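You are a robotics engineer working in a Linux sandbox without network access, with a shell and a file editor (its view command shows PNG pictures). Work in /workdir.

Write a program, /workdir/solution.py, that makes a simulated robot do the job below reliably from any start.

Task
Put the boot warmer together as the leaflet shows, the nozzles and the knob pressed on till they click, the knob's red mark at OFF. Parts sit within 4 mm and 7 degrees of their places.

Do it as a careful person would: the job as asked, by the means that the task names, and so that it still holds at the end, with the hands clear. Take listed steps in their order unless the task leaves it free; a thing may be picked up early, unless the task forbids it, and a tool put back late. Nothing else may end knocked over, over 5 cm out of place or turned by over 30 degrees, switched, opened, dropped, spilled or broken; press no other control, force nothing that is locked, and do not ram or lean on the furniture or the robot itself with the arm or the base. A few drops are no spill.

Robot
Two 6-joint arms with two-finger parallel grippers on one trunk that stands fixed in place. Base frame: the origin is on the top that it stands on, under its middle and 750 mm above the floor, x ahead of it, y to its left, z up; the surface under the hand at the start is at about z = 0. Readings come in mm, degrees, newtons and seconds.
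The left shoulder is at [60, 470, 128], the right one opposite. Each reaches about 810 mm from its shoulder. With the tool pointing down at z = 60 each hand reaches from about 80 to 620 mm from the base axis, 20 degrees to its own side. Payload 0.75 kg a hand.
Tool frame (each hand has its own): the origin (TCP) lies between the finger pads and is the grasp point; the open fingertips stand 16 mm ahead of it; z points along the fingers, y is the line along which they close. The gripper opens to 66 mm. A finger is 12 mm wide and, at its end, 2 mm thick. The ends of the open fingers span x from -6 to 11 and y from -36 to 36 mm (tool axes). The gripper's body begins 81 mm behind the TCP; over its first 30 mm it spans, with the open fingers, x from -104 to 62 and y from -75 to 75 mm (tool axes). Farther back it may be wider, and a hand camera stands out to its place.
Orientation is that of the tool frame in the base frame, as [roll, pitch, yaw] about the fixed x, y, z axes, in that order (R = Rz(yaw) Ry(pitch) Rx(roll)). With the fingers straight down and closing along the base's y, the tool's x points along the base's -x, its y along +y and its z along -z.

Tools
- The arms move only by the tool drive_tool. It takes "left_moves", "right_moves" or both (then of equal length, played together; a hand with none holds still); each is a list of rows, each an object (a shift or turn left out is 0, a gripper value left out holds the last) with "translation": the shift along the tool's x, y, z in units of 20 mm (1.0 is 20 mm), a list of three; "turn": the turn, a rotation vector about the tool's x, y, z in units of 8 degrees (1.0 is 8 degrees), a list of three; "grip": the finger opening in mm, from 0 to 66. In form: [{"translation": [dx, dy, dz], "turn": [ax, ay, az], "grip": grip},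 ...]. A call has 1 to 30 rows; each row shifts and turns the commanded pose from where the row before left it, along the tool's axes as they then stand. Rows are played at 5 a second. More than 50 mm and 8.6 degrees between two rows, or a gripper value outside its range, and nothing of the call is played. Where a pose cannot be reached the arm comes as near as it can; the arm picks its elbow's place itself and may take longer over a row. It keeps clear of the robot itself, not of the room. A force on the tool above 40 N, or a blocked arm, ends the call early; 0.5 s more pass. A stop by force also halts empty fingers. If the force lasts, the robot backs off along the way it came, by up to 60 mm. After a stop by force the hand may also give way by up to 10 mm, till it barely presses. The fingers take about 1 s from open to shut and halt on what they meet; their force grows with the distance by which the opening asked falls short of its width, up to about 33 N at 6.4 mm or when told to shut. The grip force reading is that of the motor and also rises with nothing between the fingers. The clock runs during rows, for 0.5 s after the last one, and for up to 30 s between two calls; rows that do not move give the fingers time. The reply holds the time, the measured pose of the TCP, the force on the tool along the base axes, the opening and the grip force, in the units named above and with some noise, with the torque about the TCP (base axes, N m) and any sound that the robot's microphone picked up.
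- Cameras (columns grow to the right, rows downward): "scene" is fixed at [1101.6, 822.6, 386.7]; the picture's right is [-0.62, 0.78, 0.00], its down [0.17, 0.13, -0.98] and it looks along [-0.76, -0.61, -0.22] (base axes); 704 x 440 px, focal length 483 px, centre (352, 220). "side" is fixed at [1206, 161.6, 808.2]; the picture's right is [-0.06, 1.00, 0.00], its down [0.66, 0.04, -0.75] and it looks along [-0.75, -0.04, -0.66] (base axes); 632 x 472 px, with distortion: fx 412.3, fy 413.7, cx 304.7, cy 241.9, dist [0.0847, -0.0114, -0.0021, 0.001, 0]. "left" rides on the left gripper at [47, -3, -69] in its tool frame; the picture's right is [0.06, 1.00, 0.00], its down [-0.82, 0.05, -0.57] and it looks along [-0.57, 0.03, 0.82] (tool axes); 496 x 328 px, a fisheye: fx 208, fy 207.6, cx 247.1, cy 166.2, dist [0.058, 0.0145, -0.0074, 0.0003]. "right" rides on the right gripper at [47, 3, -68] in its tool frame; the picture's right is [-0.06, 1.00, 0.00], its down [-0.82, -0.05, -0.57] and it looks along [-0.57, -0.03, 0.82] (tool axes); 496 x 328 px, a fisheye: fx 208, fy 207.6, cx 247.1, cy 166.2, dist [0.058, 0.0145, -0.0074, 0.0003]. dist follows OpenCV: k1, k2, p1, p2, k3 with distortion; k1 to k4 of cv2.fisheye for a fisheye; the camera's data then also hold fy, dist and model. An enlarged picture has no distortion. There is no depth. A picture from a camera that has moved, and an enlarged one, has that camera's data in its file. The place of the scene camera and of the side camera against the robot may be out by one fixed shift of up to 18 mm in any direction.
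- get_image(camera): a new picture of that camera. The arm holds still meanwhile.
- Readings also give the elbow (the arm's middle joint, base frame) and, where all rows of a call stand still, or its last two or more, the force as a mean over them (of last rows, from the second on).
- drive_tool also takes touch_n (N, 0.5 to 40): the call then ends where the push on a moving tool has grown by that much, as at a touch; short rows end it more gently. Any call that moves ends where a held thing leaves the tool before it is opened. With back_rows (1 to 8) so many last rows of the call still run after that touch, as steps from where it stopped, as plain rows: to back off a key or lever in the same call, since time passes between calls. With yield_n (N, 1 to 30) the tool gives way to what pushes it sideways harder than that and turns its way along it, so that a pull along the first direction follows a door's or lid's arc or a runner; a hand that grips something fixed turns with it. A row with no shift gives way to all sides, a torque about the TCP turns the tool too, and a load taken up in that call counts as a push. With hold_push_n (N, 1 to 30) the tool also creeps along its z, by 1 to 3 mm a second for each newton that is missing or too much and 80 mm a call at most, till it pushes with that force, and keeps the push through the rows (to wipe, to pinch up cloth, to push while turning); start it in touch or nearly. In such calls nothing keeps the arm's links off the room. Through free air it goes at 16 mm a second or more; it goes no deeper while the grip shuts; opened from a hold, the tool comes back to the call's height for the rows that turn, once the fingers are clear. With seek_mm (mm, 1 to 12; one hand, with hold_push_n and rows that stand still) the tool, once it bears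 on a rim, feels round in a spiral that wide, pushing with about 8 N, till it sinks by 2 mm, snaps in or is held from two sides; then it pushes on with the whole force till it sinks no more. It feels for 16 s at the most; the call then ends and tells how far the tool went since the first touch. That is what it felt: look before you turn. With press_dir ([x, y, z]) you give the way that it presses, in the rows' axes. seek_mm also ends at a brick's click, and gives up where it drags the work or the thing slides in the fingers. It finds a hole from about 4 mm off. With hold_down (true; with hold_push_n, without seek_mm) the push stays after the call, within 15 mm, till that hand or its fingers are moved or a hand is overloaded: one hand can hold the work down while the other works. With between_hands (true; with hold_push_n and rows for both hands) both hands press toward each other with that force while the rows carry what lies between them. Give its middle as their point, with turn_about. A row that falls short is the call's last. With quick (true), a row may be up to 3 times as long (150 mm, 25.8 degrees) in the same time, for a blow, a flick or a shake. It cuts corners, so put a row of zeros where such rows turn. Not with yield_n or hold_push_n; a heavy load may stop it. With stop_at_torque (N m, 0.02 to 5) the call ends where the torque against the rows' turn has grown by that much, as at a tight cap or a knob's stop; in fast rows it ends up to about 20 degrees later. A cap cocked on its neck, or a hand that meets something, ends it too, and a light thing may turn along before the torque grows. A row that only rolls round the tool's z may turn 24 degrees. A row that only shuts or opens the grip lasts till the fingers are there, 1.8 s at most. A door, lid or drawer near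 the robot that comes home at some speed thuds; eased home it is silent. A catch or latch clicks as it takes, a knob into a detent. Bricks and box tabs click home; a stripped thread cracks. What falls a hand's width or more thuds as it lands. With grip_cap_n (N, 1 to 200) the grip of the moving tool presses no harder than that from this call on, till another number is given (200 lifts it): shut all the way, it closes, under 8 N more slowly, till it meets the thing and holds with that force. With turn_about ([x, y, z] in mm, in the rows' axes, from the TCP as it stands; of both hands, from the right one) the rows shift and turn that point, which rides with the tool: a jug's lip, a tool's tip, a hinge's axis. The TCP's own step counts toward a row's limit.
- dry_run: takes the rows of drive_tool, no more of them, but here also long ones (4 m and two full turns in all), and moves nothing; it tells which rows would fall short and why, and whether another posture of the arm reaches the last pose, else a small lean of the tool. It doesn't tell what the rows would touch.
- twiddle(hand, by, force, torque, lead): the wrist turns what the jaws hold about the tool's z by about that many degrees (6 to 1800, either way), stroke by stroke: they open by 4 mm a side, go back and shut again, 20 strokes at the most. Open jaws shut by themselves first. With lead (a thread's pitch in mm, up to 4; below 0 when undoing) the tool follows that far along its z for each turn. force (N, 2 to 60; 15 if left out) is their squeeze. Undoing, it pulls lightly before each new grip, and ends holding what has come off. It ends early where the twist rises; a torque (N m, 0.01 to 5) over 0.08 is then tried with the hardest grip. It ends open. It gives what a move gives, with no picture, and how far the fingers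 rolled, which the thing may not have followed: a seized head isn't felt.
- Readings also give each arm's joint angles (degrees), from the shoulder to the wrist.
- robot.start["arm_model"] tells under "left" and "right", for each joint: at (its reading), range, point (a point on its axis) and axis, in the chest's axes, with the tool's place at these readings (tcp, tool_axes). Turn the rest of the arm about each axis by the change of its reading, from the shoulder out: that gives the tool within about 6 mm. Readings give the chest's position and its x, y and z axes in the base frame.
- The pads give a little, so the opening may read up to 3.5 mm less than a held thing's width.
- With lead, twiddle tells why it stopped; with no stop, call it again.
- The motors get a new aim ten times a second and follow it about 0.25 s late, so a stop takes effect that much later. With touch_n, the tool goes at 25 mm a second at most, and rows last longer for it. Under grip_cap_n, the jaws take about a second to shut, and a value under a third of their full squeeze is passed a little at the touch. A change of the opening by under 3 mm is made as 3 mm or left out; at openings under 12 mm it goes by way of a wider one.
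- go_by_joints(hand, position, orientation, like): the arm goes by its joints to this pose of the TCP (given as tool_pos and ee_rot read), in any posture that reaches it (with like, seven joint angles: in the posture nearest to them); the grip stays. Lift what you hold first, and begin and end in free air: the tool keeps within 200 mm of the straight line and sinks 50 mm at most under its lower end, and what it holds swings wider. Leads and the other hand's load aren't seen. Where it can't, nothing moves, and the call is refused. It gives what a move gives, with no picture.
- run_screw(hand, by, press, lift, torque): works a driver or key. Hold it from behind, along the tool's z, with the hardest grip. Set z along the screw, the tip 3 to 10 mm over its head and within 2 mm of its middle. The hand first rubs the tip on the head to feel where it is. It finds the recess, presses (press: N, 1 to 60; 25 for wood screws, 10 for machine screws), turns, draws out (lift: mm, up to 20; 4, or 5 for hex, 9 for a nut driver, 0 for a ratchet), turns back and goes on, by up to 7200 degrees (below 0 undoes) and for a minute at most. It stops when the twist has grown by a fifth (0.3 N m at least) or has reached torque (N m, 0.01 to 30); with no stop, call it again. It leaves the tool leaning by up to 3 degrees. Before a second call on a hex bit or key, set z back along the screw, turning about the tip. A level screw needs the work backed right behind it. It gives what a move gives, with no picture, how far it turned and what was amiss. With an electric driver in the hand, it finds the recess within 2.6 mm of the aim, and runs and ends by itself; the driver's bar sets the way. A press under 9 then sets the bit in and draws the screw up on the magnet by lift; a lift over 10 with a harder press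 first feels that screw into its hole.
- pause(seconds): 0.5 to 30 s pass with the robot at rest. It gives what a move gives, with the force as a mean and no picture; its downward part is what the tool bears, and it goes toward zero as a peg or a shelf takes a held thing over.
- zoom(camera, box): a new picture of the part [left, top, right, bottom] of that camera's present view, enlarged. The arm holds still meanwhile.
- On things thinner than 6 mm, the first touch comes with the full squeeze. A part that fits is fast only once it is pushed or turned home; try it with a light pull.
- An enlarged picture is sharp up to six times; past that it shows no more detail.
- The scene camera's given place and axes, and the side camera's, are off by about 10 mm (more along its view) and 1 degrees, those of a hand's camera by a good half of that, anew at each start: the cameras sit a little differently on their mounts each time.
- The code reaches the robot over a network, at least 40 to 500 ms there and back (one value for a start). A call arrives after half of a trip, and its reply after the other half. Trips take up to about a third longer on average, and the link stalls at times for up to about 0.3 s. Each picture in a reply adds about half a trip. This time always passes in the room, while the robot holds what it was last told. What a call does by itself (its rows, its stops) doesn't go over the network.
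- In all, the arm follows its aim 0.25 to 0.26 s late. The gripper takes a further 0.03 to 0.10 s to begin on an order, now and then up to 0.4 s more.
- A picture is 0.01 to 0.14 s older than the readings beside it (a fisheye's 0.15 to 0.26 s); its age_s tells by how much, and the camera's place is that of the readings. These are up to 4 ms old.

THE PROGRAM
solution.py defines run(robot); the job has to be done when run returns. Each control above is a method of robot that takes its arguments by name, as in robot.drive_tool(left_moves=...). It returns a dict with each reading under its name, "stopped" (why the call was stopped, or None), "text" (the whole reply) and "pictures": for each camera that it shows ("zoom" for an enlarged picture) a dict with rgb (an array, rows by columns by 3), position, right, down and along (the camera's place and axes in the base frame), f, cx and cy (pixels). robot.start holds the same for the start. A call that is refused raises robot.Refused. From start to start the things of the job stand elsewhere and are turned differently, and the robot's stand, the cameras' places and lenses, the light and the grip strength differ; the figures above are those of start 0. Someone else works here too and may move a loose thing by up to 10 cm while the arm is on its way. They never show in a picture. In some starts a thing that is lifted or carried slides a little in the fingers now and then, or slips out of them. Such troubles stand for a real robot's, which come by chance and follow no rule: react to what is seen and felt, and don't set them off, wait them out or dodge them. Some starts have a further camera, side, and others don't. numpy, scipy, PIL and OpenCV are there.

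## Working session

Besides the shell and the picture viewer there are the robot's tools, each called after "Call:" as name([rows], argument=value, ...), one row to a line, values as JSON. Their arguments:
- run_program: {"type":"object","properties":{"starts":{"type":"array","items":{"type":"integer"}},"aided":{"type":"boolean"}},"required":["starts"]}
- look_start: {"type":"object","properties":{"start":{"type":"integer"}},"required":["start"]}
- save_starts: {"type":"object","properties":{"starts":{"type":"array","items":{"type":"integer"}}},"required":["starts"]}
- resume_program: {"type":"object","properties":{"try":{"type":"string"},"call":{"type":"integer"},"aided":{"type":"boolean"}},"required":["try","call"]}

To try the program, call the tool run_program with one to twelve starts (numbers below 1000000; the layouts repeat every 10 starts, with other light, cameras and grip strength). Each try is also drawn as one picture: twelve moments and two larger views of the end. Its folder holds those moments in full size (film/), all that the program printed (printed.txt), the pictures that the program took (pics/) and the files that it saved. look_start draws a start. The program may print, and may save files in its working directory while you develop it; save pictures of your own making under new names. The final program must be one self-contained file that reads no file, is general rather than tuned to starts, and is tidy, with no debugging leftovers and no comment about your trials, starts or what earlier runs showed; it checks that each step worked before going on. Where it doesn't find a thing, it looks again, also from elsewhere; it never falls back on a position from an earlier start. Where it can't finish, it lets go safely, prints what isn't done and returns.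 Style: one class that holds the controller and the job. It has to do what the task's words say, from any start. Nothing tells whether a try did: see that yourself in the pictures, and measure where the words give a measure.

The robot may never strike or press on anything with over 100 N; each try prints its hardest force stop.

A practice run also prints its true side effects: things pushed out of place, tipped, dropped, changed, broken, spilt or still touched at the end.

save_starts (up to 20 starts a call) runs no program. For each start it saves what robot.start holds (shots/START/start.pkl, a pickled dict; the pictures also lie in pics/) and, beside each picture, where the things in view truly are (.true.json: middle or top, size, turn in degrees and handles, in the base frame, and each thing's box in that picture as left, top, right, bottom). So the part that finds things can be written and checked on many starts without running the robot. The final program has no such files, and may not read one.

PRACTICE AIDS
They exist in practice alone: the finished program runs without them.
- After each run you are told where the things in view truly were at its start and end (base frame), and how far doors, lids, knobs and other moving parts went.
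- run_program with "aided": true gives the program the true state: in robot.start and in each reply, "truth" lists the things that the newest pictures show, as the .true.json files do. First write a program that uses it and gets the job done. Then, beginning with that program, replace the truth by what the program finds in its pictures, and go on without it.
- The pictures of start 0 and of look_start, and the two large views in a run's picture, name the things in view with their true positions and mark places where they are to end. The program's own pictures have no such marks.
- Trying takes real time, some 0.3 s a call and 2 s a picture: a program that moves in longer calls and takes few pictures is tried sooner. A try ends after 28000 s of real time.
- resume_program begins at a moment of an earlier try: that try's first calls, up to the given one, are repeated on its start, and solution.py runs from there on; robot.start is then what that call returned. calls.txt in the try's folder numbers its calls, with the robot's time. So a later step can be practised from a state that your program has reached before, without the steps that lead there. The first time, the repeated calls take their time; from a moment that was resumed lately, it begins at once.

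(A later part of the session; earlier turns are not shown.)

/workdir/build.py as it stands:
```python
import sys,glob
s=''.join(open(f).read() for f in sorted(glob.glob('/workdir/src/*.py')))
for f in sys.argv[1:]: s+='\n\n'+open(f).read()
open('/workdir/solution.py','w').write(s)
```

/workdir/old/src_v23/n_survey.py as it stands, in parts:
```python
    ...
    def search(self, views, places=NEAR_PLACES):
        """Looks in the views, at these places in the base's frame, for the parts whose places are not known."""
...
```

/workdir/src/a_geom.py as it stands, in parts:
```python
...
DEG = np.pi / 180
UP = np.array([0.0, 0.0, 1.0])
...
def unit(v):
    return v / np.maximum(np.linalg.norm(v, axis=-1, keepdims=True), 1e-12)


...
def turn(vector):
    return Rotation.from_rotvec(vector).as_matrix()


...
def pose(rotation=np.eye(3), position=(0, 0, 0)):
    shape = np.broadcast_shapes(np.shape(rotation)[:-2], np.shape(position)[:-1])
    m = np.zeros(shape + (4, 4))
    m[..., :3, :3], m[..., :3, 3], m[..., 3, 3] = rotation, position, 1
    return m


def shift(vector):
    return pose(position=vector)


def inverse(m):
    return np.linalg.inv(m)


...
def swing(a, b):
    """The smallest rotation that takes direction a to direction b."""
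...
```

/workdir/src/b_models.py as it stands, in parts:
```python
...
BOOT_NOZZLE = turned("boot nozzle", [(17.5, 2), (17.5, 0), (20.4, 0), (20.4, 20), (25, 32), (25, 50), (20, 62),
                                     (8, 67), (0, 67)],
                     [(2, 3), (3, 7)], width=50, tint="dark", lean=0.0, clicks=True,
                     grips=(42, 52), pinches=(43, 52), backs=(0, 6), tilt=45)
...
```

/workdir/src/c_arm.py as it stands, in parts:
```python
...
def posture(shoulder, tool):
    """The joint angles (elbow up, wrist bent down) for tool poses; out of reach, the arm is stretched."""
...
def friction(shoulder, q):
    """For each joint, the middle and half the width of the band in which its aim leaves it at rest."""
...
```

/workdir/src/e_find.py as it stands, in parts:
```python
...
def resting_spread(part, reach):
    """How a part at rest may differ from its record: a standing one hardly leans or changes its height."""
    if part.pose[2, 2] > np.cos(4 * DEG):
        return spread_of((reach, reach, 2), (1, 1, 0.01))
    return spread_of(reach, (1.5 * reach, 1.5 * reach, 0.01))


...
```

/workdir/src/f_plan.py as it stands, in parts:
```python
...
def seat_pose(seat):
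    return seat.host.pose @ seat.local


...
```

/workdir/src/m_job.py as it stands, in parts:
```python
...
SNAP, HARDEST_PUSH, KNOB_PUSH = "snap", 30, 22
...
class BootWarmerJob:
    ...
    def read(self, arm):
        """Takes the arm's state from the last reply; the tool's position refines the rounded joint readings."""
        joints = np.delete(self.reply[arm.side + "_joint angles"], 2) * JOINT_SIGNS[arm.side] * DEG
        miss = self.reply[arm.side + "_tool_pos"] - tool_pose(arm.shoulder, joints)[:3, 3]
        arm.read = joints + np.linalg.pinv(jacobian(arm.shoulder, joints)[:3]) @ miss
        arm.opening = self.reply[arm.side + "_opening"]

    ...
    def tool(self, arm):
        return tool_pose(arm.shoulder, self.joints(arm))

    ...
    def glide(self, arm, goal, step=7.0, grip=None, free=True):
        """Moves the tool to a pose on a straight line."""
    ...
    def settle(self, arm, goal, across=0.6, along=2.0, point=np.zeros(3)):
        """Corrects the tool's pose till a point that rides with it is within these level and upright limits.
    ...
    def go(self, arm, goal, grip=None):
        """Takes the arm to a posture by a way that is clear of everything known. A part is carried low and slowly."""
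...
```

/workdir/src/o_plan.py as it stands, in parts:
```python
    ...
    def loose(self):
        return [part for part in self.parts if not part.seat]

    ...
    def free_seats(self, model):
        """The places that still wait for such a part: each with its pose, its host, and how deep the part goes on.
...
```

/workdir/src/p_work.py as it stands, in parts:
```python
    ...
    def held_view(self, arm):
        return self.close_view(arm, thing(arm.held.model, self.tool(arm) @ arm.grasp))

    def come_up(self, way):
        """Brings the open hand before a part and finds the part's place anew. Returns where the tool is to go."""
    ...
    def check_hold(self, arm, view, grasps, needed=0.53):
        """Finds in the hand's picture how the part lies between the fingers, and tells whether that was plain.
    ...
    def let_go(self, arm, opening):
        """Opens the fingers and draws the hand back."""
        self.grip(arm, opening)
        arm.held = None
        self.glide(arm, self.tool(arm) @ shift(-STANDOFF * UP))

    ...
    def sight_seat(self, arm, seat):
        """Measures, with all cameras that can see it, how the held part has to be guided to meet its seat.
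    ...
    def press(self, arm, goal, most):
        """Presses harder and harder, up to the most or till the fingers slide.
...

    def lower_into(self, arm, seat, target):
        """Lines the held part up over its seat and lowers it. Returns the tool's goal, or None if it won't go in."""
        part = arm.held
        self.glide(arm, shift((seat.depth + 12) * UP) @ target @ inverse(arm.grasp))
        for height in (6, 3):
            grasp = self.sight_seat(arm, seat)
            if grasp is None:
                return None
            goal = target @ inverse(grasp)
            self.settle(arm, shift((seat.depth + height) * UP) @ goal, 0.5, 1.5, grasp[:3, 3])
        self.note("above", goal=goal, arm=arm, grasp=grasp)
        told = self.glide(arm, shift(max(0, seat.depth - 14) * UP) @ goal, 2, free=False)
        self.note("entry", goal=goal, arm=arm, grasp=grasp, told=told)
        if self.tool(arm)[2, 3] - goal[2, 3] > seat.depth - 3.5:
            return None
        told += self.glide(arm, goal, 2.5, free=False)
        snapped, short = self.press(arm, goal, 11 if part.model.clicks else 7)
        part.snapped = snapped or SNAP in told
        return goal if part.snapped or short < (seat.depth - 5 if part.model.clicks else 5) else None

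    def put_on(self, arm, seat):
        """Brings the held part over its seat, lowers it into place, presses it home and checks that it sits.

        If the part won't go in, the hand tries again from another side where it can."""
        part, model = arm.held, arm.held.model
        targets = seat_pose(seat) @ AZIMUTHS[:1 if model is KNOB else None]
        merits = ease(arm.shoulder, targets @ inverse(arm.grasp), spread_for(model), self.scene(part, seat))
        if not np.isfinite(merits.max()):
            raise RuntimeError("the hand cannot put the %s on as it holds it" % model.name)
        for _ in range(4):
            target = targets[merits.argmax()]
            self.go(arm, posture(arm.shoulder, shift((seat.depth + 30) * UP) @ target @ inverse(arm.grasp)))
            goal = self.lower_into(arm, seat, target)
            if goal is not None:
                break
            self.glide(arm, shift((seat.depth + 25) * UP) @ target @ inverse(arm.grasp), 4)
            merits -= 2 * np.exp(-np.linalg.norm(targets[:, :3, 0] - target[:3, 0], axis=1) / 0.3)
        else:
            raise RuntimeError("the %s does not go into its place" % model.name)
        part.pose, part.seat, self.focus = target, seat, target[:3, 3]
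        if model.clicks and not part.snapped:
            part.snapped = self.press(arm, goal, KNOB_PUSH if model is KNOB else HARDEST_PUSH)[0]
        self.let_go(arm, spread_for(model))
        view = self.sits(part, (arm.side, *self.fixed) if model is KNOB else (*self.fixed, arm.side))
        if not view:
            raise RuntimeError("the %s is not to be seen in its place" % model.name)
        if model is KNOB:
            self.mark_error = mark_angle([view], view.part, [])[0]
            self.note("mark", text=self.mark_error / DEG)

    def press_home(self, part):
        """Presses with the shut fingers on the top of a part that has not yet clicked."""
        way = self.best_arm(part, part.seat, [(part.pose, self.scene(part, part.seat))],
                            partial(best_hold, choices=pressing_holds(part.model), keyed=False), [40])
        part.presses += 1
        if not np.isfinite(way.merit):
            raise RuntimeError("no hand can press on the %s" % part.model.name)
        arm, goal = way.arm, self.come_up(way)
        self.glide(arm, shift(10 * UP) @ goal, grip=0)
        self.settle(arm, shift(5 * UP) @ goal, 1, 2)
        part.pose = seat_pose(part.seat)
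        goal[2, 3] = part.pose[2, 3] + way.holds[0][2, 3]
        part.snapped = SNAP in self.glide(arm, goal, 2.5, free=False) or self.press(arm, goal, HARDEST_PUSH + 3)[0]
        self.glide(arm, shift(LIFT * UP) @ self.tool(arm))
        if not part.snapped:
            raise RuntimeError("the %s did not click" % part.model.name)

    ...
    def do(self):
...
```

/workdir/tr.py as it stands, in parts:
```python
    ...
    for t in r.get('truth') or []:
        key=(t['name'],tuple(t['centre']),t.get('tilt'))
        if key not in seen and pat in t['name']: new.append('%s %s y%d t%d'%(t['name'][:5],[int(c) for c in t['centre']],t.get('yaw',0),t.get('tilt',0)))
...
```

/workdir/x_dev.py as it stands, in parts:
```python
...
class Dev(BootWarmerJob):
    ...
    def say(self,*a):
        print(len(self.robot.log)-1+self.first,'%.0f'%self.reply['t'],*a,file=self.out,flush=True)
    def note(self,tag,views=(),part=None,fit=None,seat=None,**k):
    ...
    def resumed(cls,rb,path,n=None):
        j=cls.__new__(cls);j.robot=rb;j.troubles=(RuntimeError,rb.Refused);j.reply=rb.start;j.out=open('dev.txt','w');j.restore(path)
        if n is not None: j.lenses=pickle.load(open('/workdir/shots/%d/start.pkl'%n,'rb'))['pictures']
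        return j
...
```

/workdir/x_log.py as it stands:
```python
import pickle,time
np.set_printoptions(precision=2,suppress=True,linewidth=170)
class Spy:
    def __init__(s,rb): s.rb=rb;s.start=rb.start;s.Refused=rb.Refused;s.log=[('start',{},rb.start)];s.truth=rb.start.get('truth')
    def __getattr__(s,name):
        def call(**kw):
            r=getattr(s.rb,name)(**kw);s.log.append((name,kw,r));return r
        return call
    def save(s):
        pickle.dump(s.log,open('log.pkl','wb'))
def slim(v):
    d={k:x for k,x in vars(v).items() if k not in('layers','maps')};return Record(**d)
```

```bash
cd /workdir && for f in runs/02[1-9]*/dev.txt runs/03*/dev.txt runs/043*/dev.txt; do [ -f $f ] && grep -H -A3 "push 30 " $f | grep -v "^--" | grep "push 30\|seated\|TROUBLE" | sed 's/\.\([] ]\)/\1/g; s/  */ /g; s/\[ /[/g; s/ \]/]/g; s/runs.//; s/.dev.txt//' | cut -c1-170; done; echo; cat runs/02[3-9]*/dev.txt runs/03*/dev.txt runs/043*/dev.txt | grep "snap" | grep -o "push [0-9]*" | sort | uniq -c | sort -k3n; grep -n "def standing" -A3 src/*.py; grep -n "def fine_fit" -A42 src/d_vision.py; grep -n "def full_fit" -A6 src/d_vision.py
```

```text
022_start16:571 1210 push 30 off [-0.25 2.04 9.8] [-1.04 -1.59 0.14] F [2 0.6 37] op 47.1 
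022_start16-575 1215 seated score 0.18 n135 moved [0.74 3.6 -6.66] [1.92 -0.17 0.02] vs seat [-3.25 -3.21 -6.76] lean [1.24 1.47] #127
022_start16-576 1215 seated score 0.19 n177 moved [-4.54 -1.03 -2.69] [-0.21 -1.91 0] vs seat [3.53 -1.08 -2.52] lean [1.44 -1.27] #128
022_start16-577 1215 seated score 0.24 n129 moved [-3.74 2.88 -1.3] [-1.57 1.28 0.01] vs seat [2.51 -4.19 -1.28] lean [-1.95 -0.55] #129
023_start20:115 277 push 30 off [-0.67 1.82 -7] [0.76 0.36 -0.52] F [0.9 -1.6 21.9] op 29.5 heard: snap
023_start20-119 282 seated score 0.80 n123 moved [-1.85 2.35 1.06] [1.09 0.57 0] vs seat [3.19 -0.45 1] lean [-1.17 0.38] yaw 0.0 #11
023_start21:105 271 push 30 off [-0.38 0.29 -5.36] [0.18 0.24 0.01] F [1.4 0.5 21.9] op 31.5 
023_start21-109 277 seated score 0.72 n119 moved [-1.52 1.09 1.97] [1 0.56 -0] vs seat [2.07 0.23 1.94] lean [-1.1 0.32] yaw -0.0 #10
027_start53:665 1427 push 30 off [-0.27 1.11 -0.79] [-0.07 -0.03 0.17] F [0.8 -1.4 28.3] op 47.2 heard: snap
027_start53-669 1432 seated score 0.88 n150 moved [2.15 0.25 1] [0.17 0.47 -0] vs seat [0.47 1.84 1.02] lean [0.35 0.36] #125

      9 push 15
     40 push 18
     49 push 22
     11 push 26
      2 push 30
src/b_models.py:24:def standing(part):
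src/b_models.py-25-    return part.pose[2, 2] > 0.5
src/b_models.py-26-
src/b_models.py-27-
165:def fine_fit(views, things, frame, spread, others=(), start=np.eye(4), widths=(3, 1.5, 0.8)):
166-    """Refines such a motion. Tells too which share of the edges was found, how many views bear it out by themselves,
167-    and how sure the motion is."""
168-    local = inverse(frame) @ start @ frame
169-    step = np.r_[local[:3, 3], turn_of(local[:3, :3])] / spread
170-    fit = Record(motion=start, score=0.0, count=0, witnesses=0, sureness=np.eye(6))
171-    for width in widths:
172-        found = []
173-        for view in views:
174-            points, pixels, normals = visible_edges(view, moved(things, fit.motion), others, 6)
175-            if len(points):
176-                rates = pixel_rates(view, points, pixels, fit.motion @ frame, spread)
177-                found.append((np.einsum("ni,nij->nj", normals, rates),
178-                              *edge_offsets(view, pixels, normals, int(3 * width + 2))))
179-        if not found:
180-            break
181-        rates, offsets, strengths = (np.vstack(part) for part in zip(*found))
182-        change = np.zeros(6)
183-        for _ in range(8):
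184-            match = strengths * np.exp(-0.5 * ((offsets - (rates @ change)[:, None]) / width) ** 2)
185-            total = match.sum(1)
186-            weighted = rates.T * (total / (total + 0.15) / (2 * width) ** 2)
187-            sureness = weighted @ rates + np.eye(6)
188-            change = np.linalg.solve(sureness, weighted @ ((match * offsets).sum(1) / (total + 1e-9)) - step)
189-        step += change
190-        by_view = np.split(total.clip(0, 1), np.cumsum([len(one[0]) for one in found]))
191-        fit = Record(motion=fit.motion @ motion_in(frame, change * spread), score=total.clip(0, 1).mean(),
192-                     count=len(total), witnesses=sum(one.sum() > 0.4 * max(len(one), 15) for one in by_view),
193-                     sureness=sureness)
194-    return fit
195-
196-
197-def full_fit(views, things, frame, spread, others=(), blurs=(10, 5, 2.5)):
198-    return fine_fit(views, things, frame, spread, others, rough_fit(views, things, frame, spread, others, blurs))
199-
200-
201-def spread_of(shifts, turns):
202-    return np.r_[np.ones(3) * shifts, np.ones(3) * turns * DEG]
203-
204-
205-def level_spread(reach):
206-    return spread_of((reach, reach, 0.01), (0.01, 0.01, reach / 3))
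207-
197:def full_fit(views, things, frame, spread, others=(), blurs=(10, 5, 2.5)):
198-    return fine_fit(views, things, frame, spread, others, rough_fit(views, things, frame, spread, others, blurs))
199-
200-
201-def spread_of(shifts, turns):
202-    return np.r_[np.ones(3) * shifts, np.ones(3) * turns * DEG]
203-
```

```bash
cd /workdir && cat src/o_plan.py | sed -n 1,110p
```

```text
    # ------------------------------------------------------------ planning

    def loose(self):
        return [part for part in self.parts if not part.seat]

    def undone(self):
        """The kinds of part that have yet to be put on, in the leaflet's order."""
        return without(KIT, [part.model for part in self.parts if part.seat])

    def unclicked(self):
        return [part for part in self.parts if part.seat and part.model.clicks and not part.snapped]

    def free_seats(self, model):
        """The places that still wait for such a part: each with its pose, its host, and how deep the part goes on.

        For planning ahead, a tube that has yet to be put in counts as a host too."""
        if model is KNOB:
            seats = [Record(host=self.base, local=pose(about(2, np.pi / 2), SHAFT + (KNOB_SEAT,)),
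                            depth=SHAFT_TOP - KNOB_SEAT)]
        elif not model.clicks:
            seats = [Record(host=self.base, local=shift(socket + (SOCKET_FLOOR,)), depth=SOCKET_TOP - SOCKET_FLOOR)
                     for socket in (INNER_SOCKETS if model is SHORT_TUBE else OUTER_SOCKETS)]
        else:
            tube = SHORT_TUBE if model is MITTEN_NOZZLE else LONG_TUBE
            hosts = [part for part in self.parts if part.model is tube and part.seat] + \
                [thing(tube, seat_pose(seat)) for seat in self.free_seats(tube)]
            seats = [Record(host=host, local=shift((tube.length - SPIGOT) * UP), depth=SPIGOT) for host in hosts]
        return [seat for seat in seats if not any(
            part.seat and part.seat.host is seat.host and np.allclose(part.seat.local, seat.local)
            for part in self.parts)]

    def precarious(self):
        """The parts that lie on the board so that a shake could roll them off it."""
        def drops(part):
            ends = middle_of(part) + np.outer((-50, 0, 50), np.cross(part.pose[:3, 2], UP))
            floors = self.floor(ends[:, :2])
            return floors.min() < floors[1]

        return [part for part in self.loose() if not standing(part) and abs(part.model.lean) < 5 and drops(part)]

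    def scene(self, part, seat=None, staying=None):
        """What the hand has to mind at a part's resting place, or at its seat.

        Loose things can be cleared away, except those that are staying; by default all are."""
        ground = self.base if seat else self.board
        loose = [hurdle_of(t) for t in self.loose() + [self.leaflet] if t is not part]
        for h in loose:
            h.price = np.inf if staying is None or among(h.owner, staying) else h.price
        floor, *raised = solids_of([ground])
        fixed = raised + self.solids_but(part, ground, *[h.owner for h in loose]) + KEEP_OUT
        return Record(floor=[floor], hurdles=[hurdle(fixed, 4)] + loose)

    def best_arm(self, part, seat, stations, finder, openings, least=-np.inf):
        """The best way, with either arm, to take hold of a part. A narrower opening is liked less."""
        best = Record(merit=-np.inf, part=part, seat=seat, stations=stations)
        for opening in openings:
            cost = (openings[0] - opening) / 12
            for arm in sorted(self.arms, key=lambda arm: np.linalg.norm(arm.shoulder - middle_of(part))):
                merit, holds = finder(arm.shoulder, opening, max(least, best.merit) + cost, stations=stations)
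                if holds:
                    best.merit, best.holds, best.arm, best.opening = merit - cost, holds, arm, opening
        return best

    def best_way(self, part, seat, least=-12):
        """The best way to take a part straight to a seat. After setbacks, other ways get a chance."""
        choices = [(hold, liking + self.rng.normal() * 0.2 * self.setbacks) for hold, liking in firm_holds(part.model)]
        stations = [(part.pose, self.scene(part, None, [])), (seat_pose(seat), self.scene(part, seat, []))]
        finder = partial(best_hold, choices=choices, keyed=part.model is KNOB and standing(part))
        return self.best_arm(part, seat, stations, finder, [spread_for(part.model)], least)

    def best_pinch(self, part, staying=()):
        """The best way merely to lift a part. After setbacks, other directions get a chance."""
        scene = self.scene(part, None, staying)
        scene.hurdles += [] if standing(part) else [hurdle(solids_of([part]), 2.5)]
        room = clearance(solids_of(t for t in self.loose() if t is not part), carry(part.pose, part.model.skin)).min()
        holds, liking = loose_holds(part, room, self.rng)
        liking += holds[:, :3, 2] @ self.rng.normal(size=3) * 0.5 * self.setbacks
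        return self.best_arm(part, None, [(part.pose, scene)], partial(best_loose_hold, choices=(holds, liking)),
                             np.linspace(min(OPEN, part.model.width + 22), part.model.width + 8, 3))

    def best_shift(self, part):
        """The best way to take a part that is to be set down again, if possible so that it can be stood up."""
        way = self.best_way(part, self.free_seats(part.model)[0], -8)
        way.seat = None
        return way if np.isfinite(way.merit) else self.best_pinch(part)

    def plan(self, model):
        """Chooses the next part of a kind and its seat so that its twin can follow, or a part to set down first."""
        loose, seats = [part for part in self.loose() if part.model is model], self.free_seats(model)
        if model is KNOB and not standing(loose[0]):
            return self.best_shift(loose[0])
        ways = [self.best_way(part, seat) for part in loose for seat in seats]
        for way in ways:
            way.outlook, was = 1.1 * way.merit, way.part.pose
            if len(loose) > 1 and len(seats) > 1 and way.merit > max(other.merit for other in ways) - 3:
                way.part.pose, way.part.seat = seat_pose(way.seat), way.seat
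                way.outlook += 9 + max(-9, self.best_way(loose[way.part is loose[0]], seats[way.seat is seats[0]],
                                                         -9).merit)
                way.part.pose, way.part.seat = was, None
        best = max(ways, key=lambda way: way.outlook)
        for part in loose if best.merit < -5 else ():
            pinch = self.best_pinch(part)
            pinch.merit -= part.price + 1
            best = max(best, pinch, key=lambda way: way.merit)
        return best

    def plan_rescue(self, model):
        """A way to take a part that might roll away while parts of another kind are put on, or None."""
        ways = (self.best_shift(part) for part in self.precarious() if part.model is not model and self.setbacks < 3)
```

```bash
cd /workdir && cat > x10.py <<'E'
import sys
def run(robot):
    rb=Spy(robot);j=Dev.resumed(rb,'/workdir/runs/043_start133/s475.pkl');arm=j.arms[0];j.out=sys.stdout
    for a in j.arms: j.read(a);a.aim=a.read+friction(a.shoulder,a.read)[0]
    boot=[p for p in j.loose() if p.model is BOOT_NOZZLE][0];seat=j.free_seats(BOOT_NOZZLE)[0]
    def show(tag):
        r=j.reply;print(tag,j.tool(arm)[:3,3],r['left_wrist_force'],r['left_opening'],[(t['name'][:4],t['centre'],t.get('size')) for t in r.get('truth') or [] if ('boot noz' in t['name'] or 'long' in t['name']) and t['centre'][0]>450],'SNAP' if SNAP in r['text'] else '')
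    print('seat',seat_pose(seat)[:3,3]);show('start')
    print([t for t in j.reply.get('truth') or [] if 'boot noz' in t['name']])
    boot.pose=shift(11*UP)@seat_pose(seat);arm.held,arm.grasp=boot,inverse(j.tool(arm))@boot.pose
    for k in range(2): grasp=j.sight_seat(arm,seat)
    print('grasp',grasp)
    if MODE=='lift':
        here=j.tool(arm)
        for h in (5,10,20,35):
            j.glide(arm,shift(h*UP)@here,4);show('up %d'%h)
        j.sight_seat(arm,seat)
MODE='lift'
E
python3 build.py x_log.py x_dev.py x10.py
```

```text
(no output)
```

Call:
resume_program(try="042_start133", call=552, aided=true)

```text
start 133: the program ran to its end; ended at 1172 s after 11 calls; force stops 0; side effects: bd nozzle4 is still touched; picture: runs/044_start133/film.png
truly, at the start (base frame, mm): long air tube middle [157.0, -204.0, 18.0], turned 143.0 degrees; short air tube middle [263.0, 55.0, 62.0], turned 157.0 degrees; short air tube middle [584.0, 35.0, 53.0], turned -81.0 degrees; long air tube middle [682.0, 134.0, 83.0], turned -64.0 degrees; boot nozzle middle [229.0, -238.0, 25.0], turned 176.0 degrees; mitten nozzle middle [360.0, -108.0, 28.0], turned 117.0 degrees; mitten nozzle middle [545.0, 206.0, 46.0], turned -156.0 degrees; boot nozzle middle [744.0, 189.0, 25.0], turned -45.0 degrees; timer knob middle [490.0, 246.0, 19.0], turned 10.0 degrees; boot warmer leaflet middle [177.0, 235.0, 133.0], turned 30.0 degrees; boot warmer base middle [442.0, 53.0, 46.0], turned 45.0 degrees; warmer parts board middle [421.0, 74.0, 15.0], turned 45.0 degrees
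truly, at the end (base frame, mm): long air tube middle [354.0, 5.0, 140.0], turned -63.0 degrees; short air tube middle [445.0, 95.0, 110.0], turned -178.0 degrees; short air tube middle [399.0, 50.0, 110.0], turned -107.0 degrees; long air tube middle [488.0, 145.0, 172.0], turned -126.0 degrees; boot nozzle middle [354.0, 5.0, 236.0], turned 112.0 degrees; mitten nozzle middle [399.0, 50.0, 179.0], turned -125.0 degrees; mitten nozzle middle [445.0, 95.0, 179.0], turned -121.0 degrees; boot nozzle middle [493.0, 141.0, 280.0], turned 74.0 degrees; timer knob middle [469.0, 26.0, 67.0], turned 43.0 degrees; boot warmer base middle [442.0, 53.0, 46.0], turned 45.0 degrees; warmer parts board middle [421.0, 74.0, 15.0], turned 45.0 degrees
seat [488.86 138.11 202.5 ]
start [491.59 138.74 259.49] [-2.3, 1.1, -2.6] 47.2 [('long', [488.0, 142.0, 140.0], [37.0, 37.0, 165.0]), ('boot', [492.0, 141.0, 248.0], [50.0, 50.0, 67.0])] 
[{'name': 'boot nozzle', 'centre': [354.0, 5.0, 236.0], 'size': [50.0, 50.0, 67.0], 'yaw': 112.0, 'tilt': 1, 'foot_top_z': [202.0, 270.0]}, {'name': 'boot nozzle', 'centre': [492.0, 141.0, 248.0], 'size': [50.0, 50.0, 67.0], 'yaw': 74.0, 'tilt': 9, 'foot_top_z': [210.0, 286.0]}]
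476 1161 hold score 0.75 n88 moved [1.6  0.72 2.27] [ 4.92  7.05 -0.24] #105
476 1161 hand score 0.66 n36 vs seat [-1.47 -0.83 13.51] lean [7.55 4.01] #106
478 1161 joint score 0.73 n334 moved [ 1.28 -0.5  -1.69] [0.15 0.31 0.01] vs seat [-0.62 -0.   11.86] lean [7.81 4.23] #107
479 1161 hold score 0.79 n90 moved [ 0.33 -0.64  0.66] [0.05 0.41 0.02] #110
479 1161 hand score 0.63 n36 vs seat [-1.7  -1.01 13.73] lean [7.77 4.34] #111
481 1161 joint score 0.70 n334 moved [ 1.33 -0.56 -1.82] [ 0.02 -0.22 -0.02] vs seat [-0.59  0.07 11.89] lean [7.7  4.13] #112
grasp [[-0.48 -0.3  -0.83 34.56]
 [-0.51  0.86 -0.02 -1.14]
 [ 0.71  0.41 -0.56 29.09]
 [ 0.    0.    0.    1.  ]]
up 5 [491.61 137.9  270.68] [0.3, -0.3, -0.1] 47.2 [('long', [489.0, 141.0, 151.0], [37.0, 37.0, 165.0]), ('boot', [492.0, 140.0, 259.0], [50.0, 50.0, 67.0])] 
up 10 [493.48 137.29 270.87] [0.7, -1.2, 0.3] 47.2 [('long', [490.0, 142.0, 151.0], [37.0, 37.0, 165.0]), ('boot', [494.0, 139.0, 259.0], [50.0, 50.0, 67.0])] 
up 20 [491.55 137.39 283.7 ] [1.3, -0.9, 0.1] 47.2 [('long', [488.0, 141.0, 164.0], [37.0, 37.0, 165.0]), ('boot', [492.0, 139.0, 272.0], [50.0, 50.0, 67.0])] 
up 35 [492.56 139.22 292.06] [0.4, 0.9, -1.3] 47.2 [('long', [488.0, 145.0, 172.0], [37.0, 37.0, 165.0]), ('boot', [493.0, 141.0, 280.0], [50.0, 50.0, 67.0])] 
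486 1172 hold score 0.78 n108 moved [-0.21  0.24 -0.81] [ 0.19  0.06 -0.02] #115
486 1172 unseen
```

```bash
cd /workdir && python3 - <<'E'
s=open('x10.py').read()
s=s.replace("MODE='lift'\n","""    if MODE=='straighten':
        for k in range(3):
            here=j.tool(arm)@grasp
            target=pose(swing(here[:3,2],UP)@here[:3,:3],seat_pose(seat)[:3,3]);goal=target@inverse(grasp)
            j.glide(arm,shift((here[2,3]-target[2,3])*UP)@goal,2.5,free=False);show('straight')
            told=j.glide(arm,goal,2.5,free=False);show('down')
            snapped=SNAP in told or j.press(arm,goal,HARDEST_PUSH)[0];show('pressed')
            if snapped: break
            grasp=j.sight_seat(arm,seat)
        j.let_go(arm,66);show('free')
MODE='straighten'
""").replace("t.get('size')","t.get('tilt')")
open('x10.py','w').write(s)
E
python3 build.py x_log.py x_dev.py x10.py
python3 - <<'E'
import glob,re,numpy as np
rows=[]
for f in sorted(glob.glob('/workdir/runs/0[234]*/dev.txt')):
    name=None;first=False
    for l in open(f):
        m=re.search(r'plan (\w+)',l)
        if m: name=m.group(1)
        if ' entry ' in l: first=True
        m=re.search(r'push 11 off \[\s*(\S+)\s+(\S+)\s+([-\d.]+)',l)
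        if m and first: rows.append((name,float(m.group(3)),f.split('/')[-2]));first=False
for n in('knob','mitten','boot'):
    v=sorted(r[1] for r in rows if r[0]==n);print(n,len(v),np.round(np.percentile(v,[0,10,50,90]),1),v[-9:])
print([r for r in rows if r[1]>6.5])
E
```

```text
knob 35 [0.4 0.6 1.1 1.7] [1.47, 1.5, 1.6, 1.6, 1.63, 1.68, 1.76, 1.78, 1.85]
mitten 60 [3.  4.4 5.  5.6] [5.44, 5.54, 5.56, 5.66, 5.67, 5.76, 5.79, 5.95, 6.45]
boot 47 [3.8 4.4 4.9 5.7] [5.44, 5.51, 5.54, 5.72, 5.75, 5.86, 5.91, 5.94, 13.99]
[('boot', 13.99, '022_start16')]
```

Call:
resume_program(try="042_start133", call=552, aided=true)

```text
start 133: the program ran to its end; ended at 1183 s after 16 calls; force stops 0; side effects: none; picture: runs/045_start133/film.png
truly, at the start (base frame, mm): long air tube middle [157.0, -204.0, 18.0], turned 143.0 degrees; short air tube middle [263.0, 55.0, 62.0], turned 157.0 degrees; short air tube middle [584.0, 35.0, 53.0], turned -81.0 degrees; long air tube middle [682.0, 134.0, 83.0], turned -64.0 degrees; boot nozzle middle [229.0, -238.0, 25.0], turned 176.0 degrees; mitten nozzle middle [360.0, -108.0, 28.0], turned 117.0 degrees; mitten nozzle middle [545.0, 206.0, 46.0], turned -156.0 degrees; boot nozzle middle [744.0, 189.0, 25.0], turned -45.0 degrees; timer knob middle [490.0, 246.0, 19.0], turned 10.0 degrees; boot warmer leaflet middle [177.0, 235.0, 133.0], turned 30.0 degrees; boot warmer base middle [442.0, 53.0, 46.0], turned 45.0 degrees; warmer parts board middle [421.0, 74.0, 15.0], turned 45.0 degrees
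truly, at the end (base frame, mm): long air tube middle [354.0, 5.0, 140.0], turned -63.0 degrees; short air tube middle [445.0, 95.0, 110.0], turned -178.0 degrees; short air tube middle [399.0, 50.0, 110.0], turned -107.0 degrees; long air tube middle [490.0, 140.0, 140.0], turned -127.0 degrees; boot nozzle middle [354.0, 5.0, 236.0], turned 112.0 degrees; mitten nozzle middle [399.0, 50.0, 179.0], turned -125.0 degrees; mitten nozzle middle [445.0, 95.0, 179.0], turned -121.0 degrees; boot nozzle middle [490.0, 140.0, 236.0], turned 74.0 degrees; timer knob middle [469.0, 26.0, 67.0], turned 43.0 degrees; boot warmer base middle [442.0, 53.0, 46.0], turned 45.0 degrees; warmer parts board middle [421.0, 74.0, 15.0], turned 45.0 degrees
seat [488.86 138.11 202.5 ]
start [491.59 138.74 259.49] [-2.3, 1.1, -2.6] 47.2 [('long', [488.0, 142.0, 140.0], 1), ('boot', [492.0, 141.0, 248.0], 9)] 
[{'name': 'boot nozzle', 'centre': [354.0, 5.0, 236.0], 'size': [50.0, 50.0, 67.0], 'yaw': 112.0, 'tilt': 1, 'foot_top_z': [202.0, 270.0]}, {'name': 'boot nozzle', 'centre': [492.0, 141.0, 248.0], 'size': [50.0, 50.0, 67.0], 'yaw': 74.0, 'tilt': 9, 'foot_top_z': [210.0, 286.0]}]
476 1161 hold score 0.78 n88 moved [1.68 0.72 2.21] [ 4.96  7.23 -0.23] #105
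476 1161 hand score 0.63 n36 vs seat [-1.51 -0.86 13.55] lean [7.64 4.15] #106
478 1161 joint score 0.72 n334 moved [ 1.27 -0.51 -1.71] [0.12 0.17 0.  ] vs seat [-0.62  0.02 11.87] lean [7.83 4.25] #107
479 1161 hold score 0.80 n90 moved [ 0.26 -0.68  0.72] [ 0.15  0.31 -0.  ] #110
479 1161 hand score 0.64 n36 vs seat [-1.74 -1.05 13.77] lean [7.92 4.36] #111
481 1161 joint score 0.71 n335 moved [ 1.35 -0.51 -1.84] [-0.11 -0.3  -0.01] vs seat [-0.59  0.08 11.89] lean [7.69 4.13] #112
grasp [[-0.48 -0.3  -0.83 34.56]
 [-0.51  0.86 -0.02 -1.13]
 [ 0.71  0.41 -0.56 29.1 ]
 [ 0.    0.    0.    1.  ]]
straight [485.83 141.69 262.29] [-2.1, 1.9, -2.2] 47.2 [('long', [489.0, 141.0, 140.0], 1), ('boot', [487.0, 143.0, 250.0], 1)] 
down [487.36 141.45 253.59] [-0.1, -0.1, 4.7] 47.2 [('long', [490.0, 141.0, 140.0], 1), ('boot', [489.0, 142.0, 242.0], 1)] 
484 1172 push 3 off [ 0.7  -0.79  6.07] [-0.76 -0.86 -0.06] F [0.4 0.2 5. ] op 47.2 
485 1174 push 7 off [ 0.15 -1.05  5.5 ] [-0.77 -0.53 -0.25] F [-0.3 -0.3  7.1] op 47.2 
486 1175 push 11 off [ 0.37 -0.41  5.18] [-0.78 -0.49  0.12] F [-0.6 -0.9 10.3] op 47.2 
487 1176 push 15 off [-0.08  0.16  3.98] [-0.42 -0.17  0.11] F [-1.4  0.5 14.8] op 47.2 
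488 1178 push 18 off [ 0.21 -0.56  0.19] [-0.09  0.18 -0.05] F [ 1.6 -1.5 18.2] op 47.2 heard: snap
pressed [486.66 141.77 247.81] [0.4, -0.1, 0.3] 47.2 [('long', [489.0, 141.0, 140.0], 1), ('boot', [488.0, 143.0, 236.0], 1)] 
free [448.51 168.25 278.94] [-1.5, 2.1, -1.8] 65.9 [('long', [490.0, 140.0, 140.0], 0), ('boot', [490.0, 140.0, 236.0], 1)]
```

```bash
cd /workdir && grep -n "def swing" -B1 -A10 src/a_geom.py && python3 - <<'E'
p='src/p_work.py';s=open(p).read()
old=s[s.index("        told += self.glide(arm, goal, 2.5, free=False)\n        snapped, short"):s.index("    def put_on(")]
new='''        for _ in range(2):
            told += self.glide(arm, goal, 2.5, free=False)
            snapped, short = self.press(arm, goal, 11 if part.model.clicks else 7)
            part.snapped = snapped or SNAP in told
            if part.snapped or short < (8 if part.model.clicks else 5):
                return goal
            if seat.host is self.base:
                break
            goal = self.straighten(arm, goal)
        return None

'''
s=s.replace(old,new)
s=s.replace('''    def lower_into(self, arm, seat, target):''','''    def straighten(self, arm, goal):
        """Stands the held nozzle upright on its tube, and returns the tool's goal anew.

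        A cocked nozzle jams, and would pull the tube out of its socket if it were lifted."""
        home = goal @ arm.grasp
        self.check_hold(arm, self.held_view(arm), [arm.grasp])
        here = self.tool(arm) @ arm.grasp
        self.note("straighten", text=(here[:2, 2] / DEG, here[:3, 3] - home[:3, 3]))
        straight = set_upright(here) @ inverse(arm.grasp)
        self.glide(arm, straight, 2.5, free=False)
        return shift((home[2, 3] - here[2, 3]) * UP) @ straight

    def lower_into(self, arm, seat, target):''')
old=s[s.index("        arm, goal = way.arm, self.come_up(way)\n        self.glide(arm, shift(10 * UP)"):s.index("        goal[2, 3] = part.pose[2, 3] + way.holds")]
new='''        arm, top = way.arm, self.come_up(way)
        self.glide(arm, shift(10 * UP) @ top, grip=0)
        self.settle(arm, shift(5 * UP) @ top, 1, 2)
        goal, part.pose = set_upright(part.pose) @ way.holds[0], seat_pose(part.seat)
'''
s=s.replace(old,new)
s=s.replace('''"""Presses with the shut fingers on the top of a part that has not yet clicked."""''','''"""Presses with the shut fingers on the top of a part that has not yet clicked, and so also rights it."""''')
open(p,'w').write(s)
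p='src/e_find.py';s=open(p).read()
s=s.replace('''    """How a part at rest may differ from its record: a standing one hardly leans or changes its height."""
    if part.pose[2, 2] > np.cos(4 * DEG):''','''    """How a part at rest may differ from its record: one that stands free hardly leans or changes its height."""
    if part.pose[2, 2] > np.cos(4 * DEG) and not part.seat:''')
open(p,'w').write(s)
E
grep -n "^def " src/a_geom.py | head -30; grep -n "swing(.*UP)" src/*.py
```

```text
80-
81:def swing(a, b):
82-    """The smallest rotation that takes direction a to direction b."""
83-    normal = np.cross(a, b)
84-    size = np.linalg.norm(normal)
85-    if size < 1e-9:
86-        normal = np.cross(a, np.eye(3)[np.argmin(abs(np.asarray(a)))])
87-    return turn(unit(normal) * np.arctan2(size, np.dot(a, b)))
88-
89-
90-# ---------------------------------------------------------------- shapes
91-
19:def unit(v):
23:def wrap(angle):
27:def turn(vector):
31:def turn_of(matrix):
35:def about(axis, angle):
45:def pose(rotation=np.eye(3), position=(0, 0, 0)):
52:def shift(vector):
56:def inverse(m):
60:def carry(m, points):
65:def twist(step, pivot):
71:def gap(a, b):
76:def distance(a, b):
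81:def swing(a, b):
92:def hull(points):
101:def corners(xs, ys, zs):
105:def rings(profile, count=16, at=(0, 0, 0)):
111:def placed(solid, m):
117:def shape(lathes=(), lines=(), solids=(), **more):
123:def clearance(solids, points, limit=60.0):
134:def hidden(solids, points, eye, margin=0.0):
152:def outline(model, eye, step):
```

```bash
cd /workdir && python3 - <<'E'
p='src/a_geom.py';s=open(p).read()
s=s.replace('''    return turn(unit(normal) * np.arctan2(size, np.dot(a, b)))

''','''    return turn(unit(normal) * np.arctan2(size, np.dot(a, b)))


def set_upright(m):
    """A pose tipped about its origin till its z points up."""
    return pose(swing(m[:3, 2], UP) @ m[:3, :3], m[:3, 3])

''')
open(p,'w').write(s)
E
cat > x10.py <<'E'
import sys
def run(robot):
    rb=Spy(robot);j=Dev.resumed(rb,'/workdir/runs/043_start133/s475.pkl');arm=j.arms[0];j.out=open('dev.txt','w')
    for a in j.arms: j.read(a);a.aim=a.read+friction(a.shoulder,a.read)[0]
    boot=[p for p in j.loose() if p.model is BOOT_NOZZLE][0];seat=j.free_seats(BOOT_NOZZLE)[0]
    def show(tag):
        r=j.reply;print(tag,[(t['name'][:4],t['centre'],t.get('tilt')) for t in r.get('truth') or [] if ('boot noz' in t['name'] or 'long' in t['name']) and t['centre'][0]>450],'SNAP' if SNAP in r['text'] else '')
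    show('start')
    boot.pose=shift(11*UP)@seat_pose(seat);arm.held,arm.grasp=boot,inverse(j.tool(arm))@boot.pose
    goal=seat_pose(seat)@inverse(arm.grasp)
    if MODE=='release':
        boot.pose,boot.seat=seat_pose(seat),seat;j.let_go(arm,66);show('released');j.survey=lambda:None;j.mark_error=0;j.do();show('end');return
    goal=j.straighten(arm,goal);show('straight')
    j.glide(arm,goal,2.5,free=False);print(j.press(arm,goal,11));show('light')
    if MODE=='light':
        boot.pose,boot.seat=seat_pose(seat),seat;j.let_go(arm,66);show('released');j.survey=lambda:None;j.mark_error=0;j.do();show('end');return
    target=set_upright(goal@arm.grasp);target[:3,3]=seat_pose(seat)[:3,3]
    sight,straighten=j.sight_seat,j.straighten
    def spied(arm,goal):
        show('   stalled');goal=straighten(arm,goal);show('   righted');return goal
    j.straighten=spied
    for size,angle in BIASES:
        j.glide(arm,shift((seat.depth+25)*UP)@target@inverse(arm.grasp),4)
        j.go(arm,posture(arm.shoulder,shift((seat.depth+30)*UP)@target@inverse(arm.grasp)))
        bias=size*np.array([np.cos(angle*DEG),np.sin(angle*DEG),0])
        def biased(arm,seat):
            g=sight(arm,seat)
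            return g if g is None else inverse(j.tool(arm))@shift(-bias)@j.tool(arm)@g
        j.sight_seat=biased;j.say('BIAS',size,angle)
        got=j.lower_into(arm,seat,target);show('bias %.1f %d -> %s'%(size,angle,got is not None))
        if boot.snapped: break
    j.sight_seat=sight
    if not boot.snapped:
        j.glide(arm,shift((seat.depth+25)*UP)@target@inverse(arm.grasp),4);j.put_on(arm,seat)
    show('end')
MODE='bias'
BIASES=[(s,a) for s in (2.5,4) for a in (30,120,210,300,75,255)]
E
python3 build.py x_log.py x_dev.py x10.py
```

```text
(no output)
```

Call:
resume_program(try="042_start133", call=552, aided=true)

```text
start 133: the program crashed; ended at 1328 s after 75 calls; force stops 0; side effects: bd nozzle4 is still touched; picture: runs/046_start133/film.png
truly, at the start (base frame, mm): long air tube middle [157.0, -204.0, 18.0], turned 143.0 degrees; short air tube middle [263.0, 55.0, 62.0], turned 157.0 degrees; short air tube middle [584.0, 35.0, 53.0], turned -81.0 degrees; long air tube middle [682.0, 134.0, 83.0], turned -64.0 degrees; boot nozzle middle [229.0, -238.0, 25.0], turned 176.0 degrees; mitten nozzle middle [360.0, -108.0, 28.0], turned 117.0 degrees; mitten nozzle middle [545.0, 206.0, 46.0], turned -156.0 degrees; boot nozzle middle [744.0, 189.0, 25.0], turned -45.0 degrees; timer knob middle [490.0, 246.0, 19.0], turned 10.0 degrees; boot warmer leaflet middle [177.0, 235.0, 133.0], turned 30.0 degrees; boot warmer base middle [442.0, 53.0, 46.0], turned 45.0 degrees; warmer parts board middle [421.0, 74.0, 15.0], turned 45.0 degrees
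truly, at the end (base frame, mm): long air tube middle [354.0, 5.0, 140.0], turned -63.0 degrees; short air tube middle [445.0, 95.0, 110.0], turned -178.0 degrees; short air tube middle [399.0, 50.0, 110.0], turned -107.0 degrees; long air tube middle [494.0, 143.0, 179.0], turned 161.0 degrees; boot nozzle middle [354.0, 5.0, 236.0], turned 112.0 degrees; mitten nozzle middle [399.0, 50.0, 179.0], turned -125.0 degrees; mitten nozzle middle [445.0, 95.0, 179.0], turned -121.0 degrees; boot nozzle middle [492.0, 139.0, 279.0], turned 1.0 degrees; timer knob middle [469.0, 26.0, 67.0], turned 43.0 degrees; boot warmer base middle [442.0, 53.0, 46.0], turned 45.0 degrees; warmer parts board middle [421.0, 74.0, 15.0], turned 45.0 degrees
start [('long', [488.0, 142.0, 140.0], 1), ('boot', [492.0, 141.0, 248.0], 9)] 
straight [('long', [488.0, 141.0, 140.0], 1), ('boot', [487.0, 143.0, 249.0], 1)] 
(False, np.float64(7.15685991402583))
light [('long', [489.0, 141.0, 140.0], 1), ('boot', [488.0, 142.0, 240.0], 1)] 
bias 2.5 30 -> False [('long', [488.0, 141.0, 164.0], 3), ('boot', [491.0, 138.0, 264.0], 1)] 
bias 2.5 120 -> False [('long', [487.0, 144.0, 165.0], 2), ('boot', [489.0, 141.0, 265.0], 1)] 
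bias 2.5 210 -> False [('long', [489.0, 142.0, 164.0], 3), ('boot', [492.0, 140.0, 264.0], 1)] 
bias 2.5 300 -> False [('long', [485.0, 146.0, 165.0], 3), ('boot', [488.0, 142.0, 265.0], 1)] 
bias 2.5 75 -> False [('long', [488.0, 142.0, 164.0], 4), ('boot', [492.0, 138.0, 264.0], 0)] 
bias 2.5 255 -> False [('long', [485.0, 144.0, 164.0], 5), ('boot', [491.0, 140.0, 264.0], 2)] 
bias 4.0 30 -> False [('long', [486.0, 143.0, 164.0], 5), ('boot', [491.0, 138.0, 264.0], 1)] 
bias 4.0 120 -> False [('long', [487.0, 145.0, 164.0], 5), ('boot', [492.0, 139.0, 264.0], 1)] 
bias 4.0 210 -> False [('long', [487.0, 144.0, 164.0], 5), ('boot', [493.0, 139.0, 264.0], 1)] 
bias 4.0 300 -> False [('long', [487.0, 145.0, 164.0], 5), ('boot', [491.0, 141.0, 264.0], 1)] 
bias 4.0 75 -> False [('long', [486.0, 145.0, 164.0], 5), ('boot', [491.0, 141.0, 264.0], 1)] 
bias 4.0 255 -> False [('long', [488.0, 147.0, 164.0], 5), ('boot', [490.0, 141.0, 264.0], 1)] 
Traceback (most recent call last):
  File "solution.py", line 2374, in run
    j.glide(arm,shift((seat.depth+25)*UP)@target@inverse(arm.grasp),4);j.put_on(arm,seat)
                                                                       ~~~~~~~~^^^^^^^^^^
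  File "solution.py", line 2109, in put_on
    raise RuntimeError("the %s does not go into its place" % model.name)
RuntimeError: the boot nozzle does not go into its place
```

```bash
cd /workdir && python3 - <<'E'
p='src/p_work.py';s=open(p).read()
old=s[s.index("        for _ in range(2):\n            told += self.glide(arm, goal, 2.5"):s.index("    def put_on(")]
new='''        for attempt in range(1 if seat.host is self.base else 3):
            goal = self.straighten(arm, goal) if attempt else goal
            told += self.glide(arm, goal, 2.5, free=False)
            snapped, short = self.press(arm, goal, 11 if part.model.clicks else 7)
            part.snapped = snapped or SNAP in told
            if part.snapped or short < 8:
                break
        return goal if part.snapped or short < (seat.depth - 5 if part.model.clicks else 5) else None

'''
s=s.replace(old,new)
open(p,'w').write(s)
s=open('x10.py').read()
s=s.replace("""    j.glide(arm,goal,2.5,free=False);print(j.press(arm,goal,11));show('light')
    if MODE=='light':
""","""    if MODE=='light':
        j.glide(arm,goal,2.5,free=False);print(j.press(arm,goal,11));show('light')
""")
s=s.replace("""    for size,angle in BIASES:
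""","""    glide,press=j.glide,j.press
    class Smooth(Exception): pass
    def truth(): return [t for t in j.reply['truth'] if 'boot noz' in t['name'] and t['centre'][0]>450][0]
    def guarded(arm,goal,step=7.0,grip=None,free=True):
        if not free and step==2.5 and abs((goal@arm.grasp)[2,3]-target[2,3])<4 and truth()['centre'][2]<247 and truth()['tilt']<4: raise Smooth
        return glide(arm,goal,step,grip,free)
    def guarded_press(arm,goal,most):
        if truth()['centre'][2]<245 and truth()['tilt']<4: raise Smooth
        return press(arm,goal,most)
    j.glide,j.press=guarded,guarded_press
    for size,angle in BIASES:
""")
s=s.replace("""        got=j.lower_into(arm,seat,target);show('bias %.1f %d -> %s'%(size,angle,got is not None))
        if boot.snapped: break
    j.sight_seat=sight
    if not boot.snapped:
""","""        show('bias %.1f %d'%(size,angle))
        if [t for t in j.reply['truth'] if 'long' in t['name'] and t['centre'][2]>150]: return
        try: got=j.lower_into(arm,seat,target);show('   -> %s'%(got is not None))
        except Smooth: show('   smooth');continue
        if got is not None:
            print(press(arm,got,HARDEST_PUSH));j.let_go(arm,66);show('end');return
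    j.sight_seat,j.glide,j.press=sight,glide,press
    if not boot.snapped:
""")
open('x10.py','w').write(s)
E
python3 build.py x_log.py x_dev.py x10.py
```

```text
(no output)
```

Call:
resume_program(try="042_start133", call=552, aided=true)

```text
start 133: the program crashed; ended at 1207 s after 28 calls; force stops 0; side effects: bd nozzle4 is still touched; picture: runs/047_start133/film.png
truly, at the start (base frame, mm): long air tube middle [157.0, -204.0, 18.0], turned 143.0 degrees; short air tube middle [263.0, 55.0, 62.0], turned 157.0 degrees; short air tube middle [584.0, 35.0, 53.0], turned -81.0 degrees; long air tube middle [682.0, 134.0, 83.0], turned -64.0 degrees; boot nozzle middle [229.0, -238.0, 25.0], turned 176.0 degrees; mitten nozzle middle [360.0, -108.0, 28.0], turned 117.0 degrees; mitten nozzle middle [545.0, 206.0, 46.0], turned -156.0 degrees; boot nozzle middle [744.0, 189.0, 25.0], turned -45.0 degrees; timer knob middle [490.0, 246.0, 19.0], turned 10.0 degrees; boot warmer leaflet middle [177.0, 235.0, 133.0], turned 30.0 degrees; boot warmer base middle [442.0, 53.0, 46.0], turned 45.0 degrees; warmer parts board middle [421.0, 74.0, 15.0], turned 45.0 degrees
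truly, at the end (base frame, mm): long air tube middle [354.0, 5.0, 140.0], turned -63.0 degrees; short air tube middle [445.0, 95.0, 110.0], turned -178.0 degrees; short air tube middle [399.0, 50.0, 110.0], turned -107.0 degrees; long air tube middle [491.0, 141.0, 140.0], turned -127.0 degrees; boot nozzle middle [354.0, 5.0, 236.0], turned 112.0 degrees; mitten nozzle middle [399.0, 50.0, 179.0], turned -125.0 degrees; mitten nozzle middle [445.0, 95.0, 179.0], turned -121.0 degrees; boot nozzle middle [491.0, 142.0, 252.0], turned 74.0 degrees; timer knob middle [469.0, 26.0, 67.0], turned 43.0 degrees; boot warmer base middle [442.0, 53.0, 46.0], turned 45.0 degrees; warmer parts board middle [421.0, 74.0, 15.0], turned 45.0 degrees
start [('long', [488.0, 142.0, 140.0], 1), ('boot', [492.0, 141.0, 248.0], 9)] 
straight [('long', [489.0, 141.0, 140.0], 1), ('boot', [486.0, 142.0, 250.0], 1)] 
bias 2.5 30 [('long', [490.0, 141.0, 140.0], 0), ('boot', [490.0, 141.0, 286.0], 0)] 
   stalled [('long', [490.0, 142.0, 140.0], 0), ('boot', [494.0, 139.0, 247.0], 10)] 
   righted [('long', [491.0, 141.0, 140.0], 0), ('boot', [491.0, 142.0, 252.0], 1)] 
Traceback (most recent call last):
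  File "solution.py", line 2380, in run
    try: got=j.lower_into(arm,seat,target);show('   -> %s'%(got is not None))
             ~~~~~~~~~~~~^^^^^^^^^^^^^^^^^
  File "solution.py", line 2082, in lower_into
    told += self.glide(arm, goal, 2.5, free=False)
            ~~~~~~~~~~^^^^^^^^^^^^^^^^^^^^^^^^^^^^
  File "solution.py", line 2365, in guarded
    return glide(arm,goal,step,grip,free)
  File "solution.py", line 1202, in glide
    raise RuntimeError("the %s hand cannot reach along that line" % arm.side)
RuntimeError: the left hand cannot reach along that line
```

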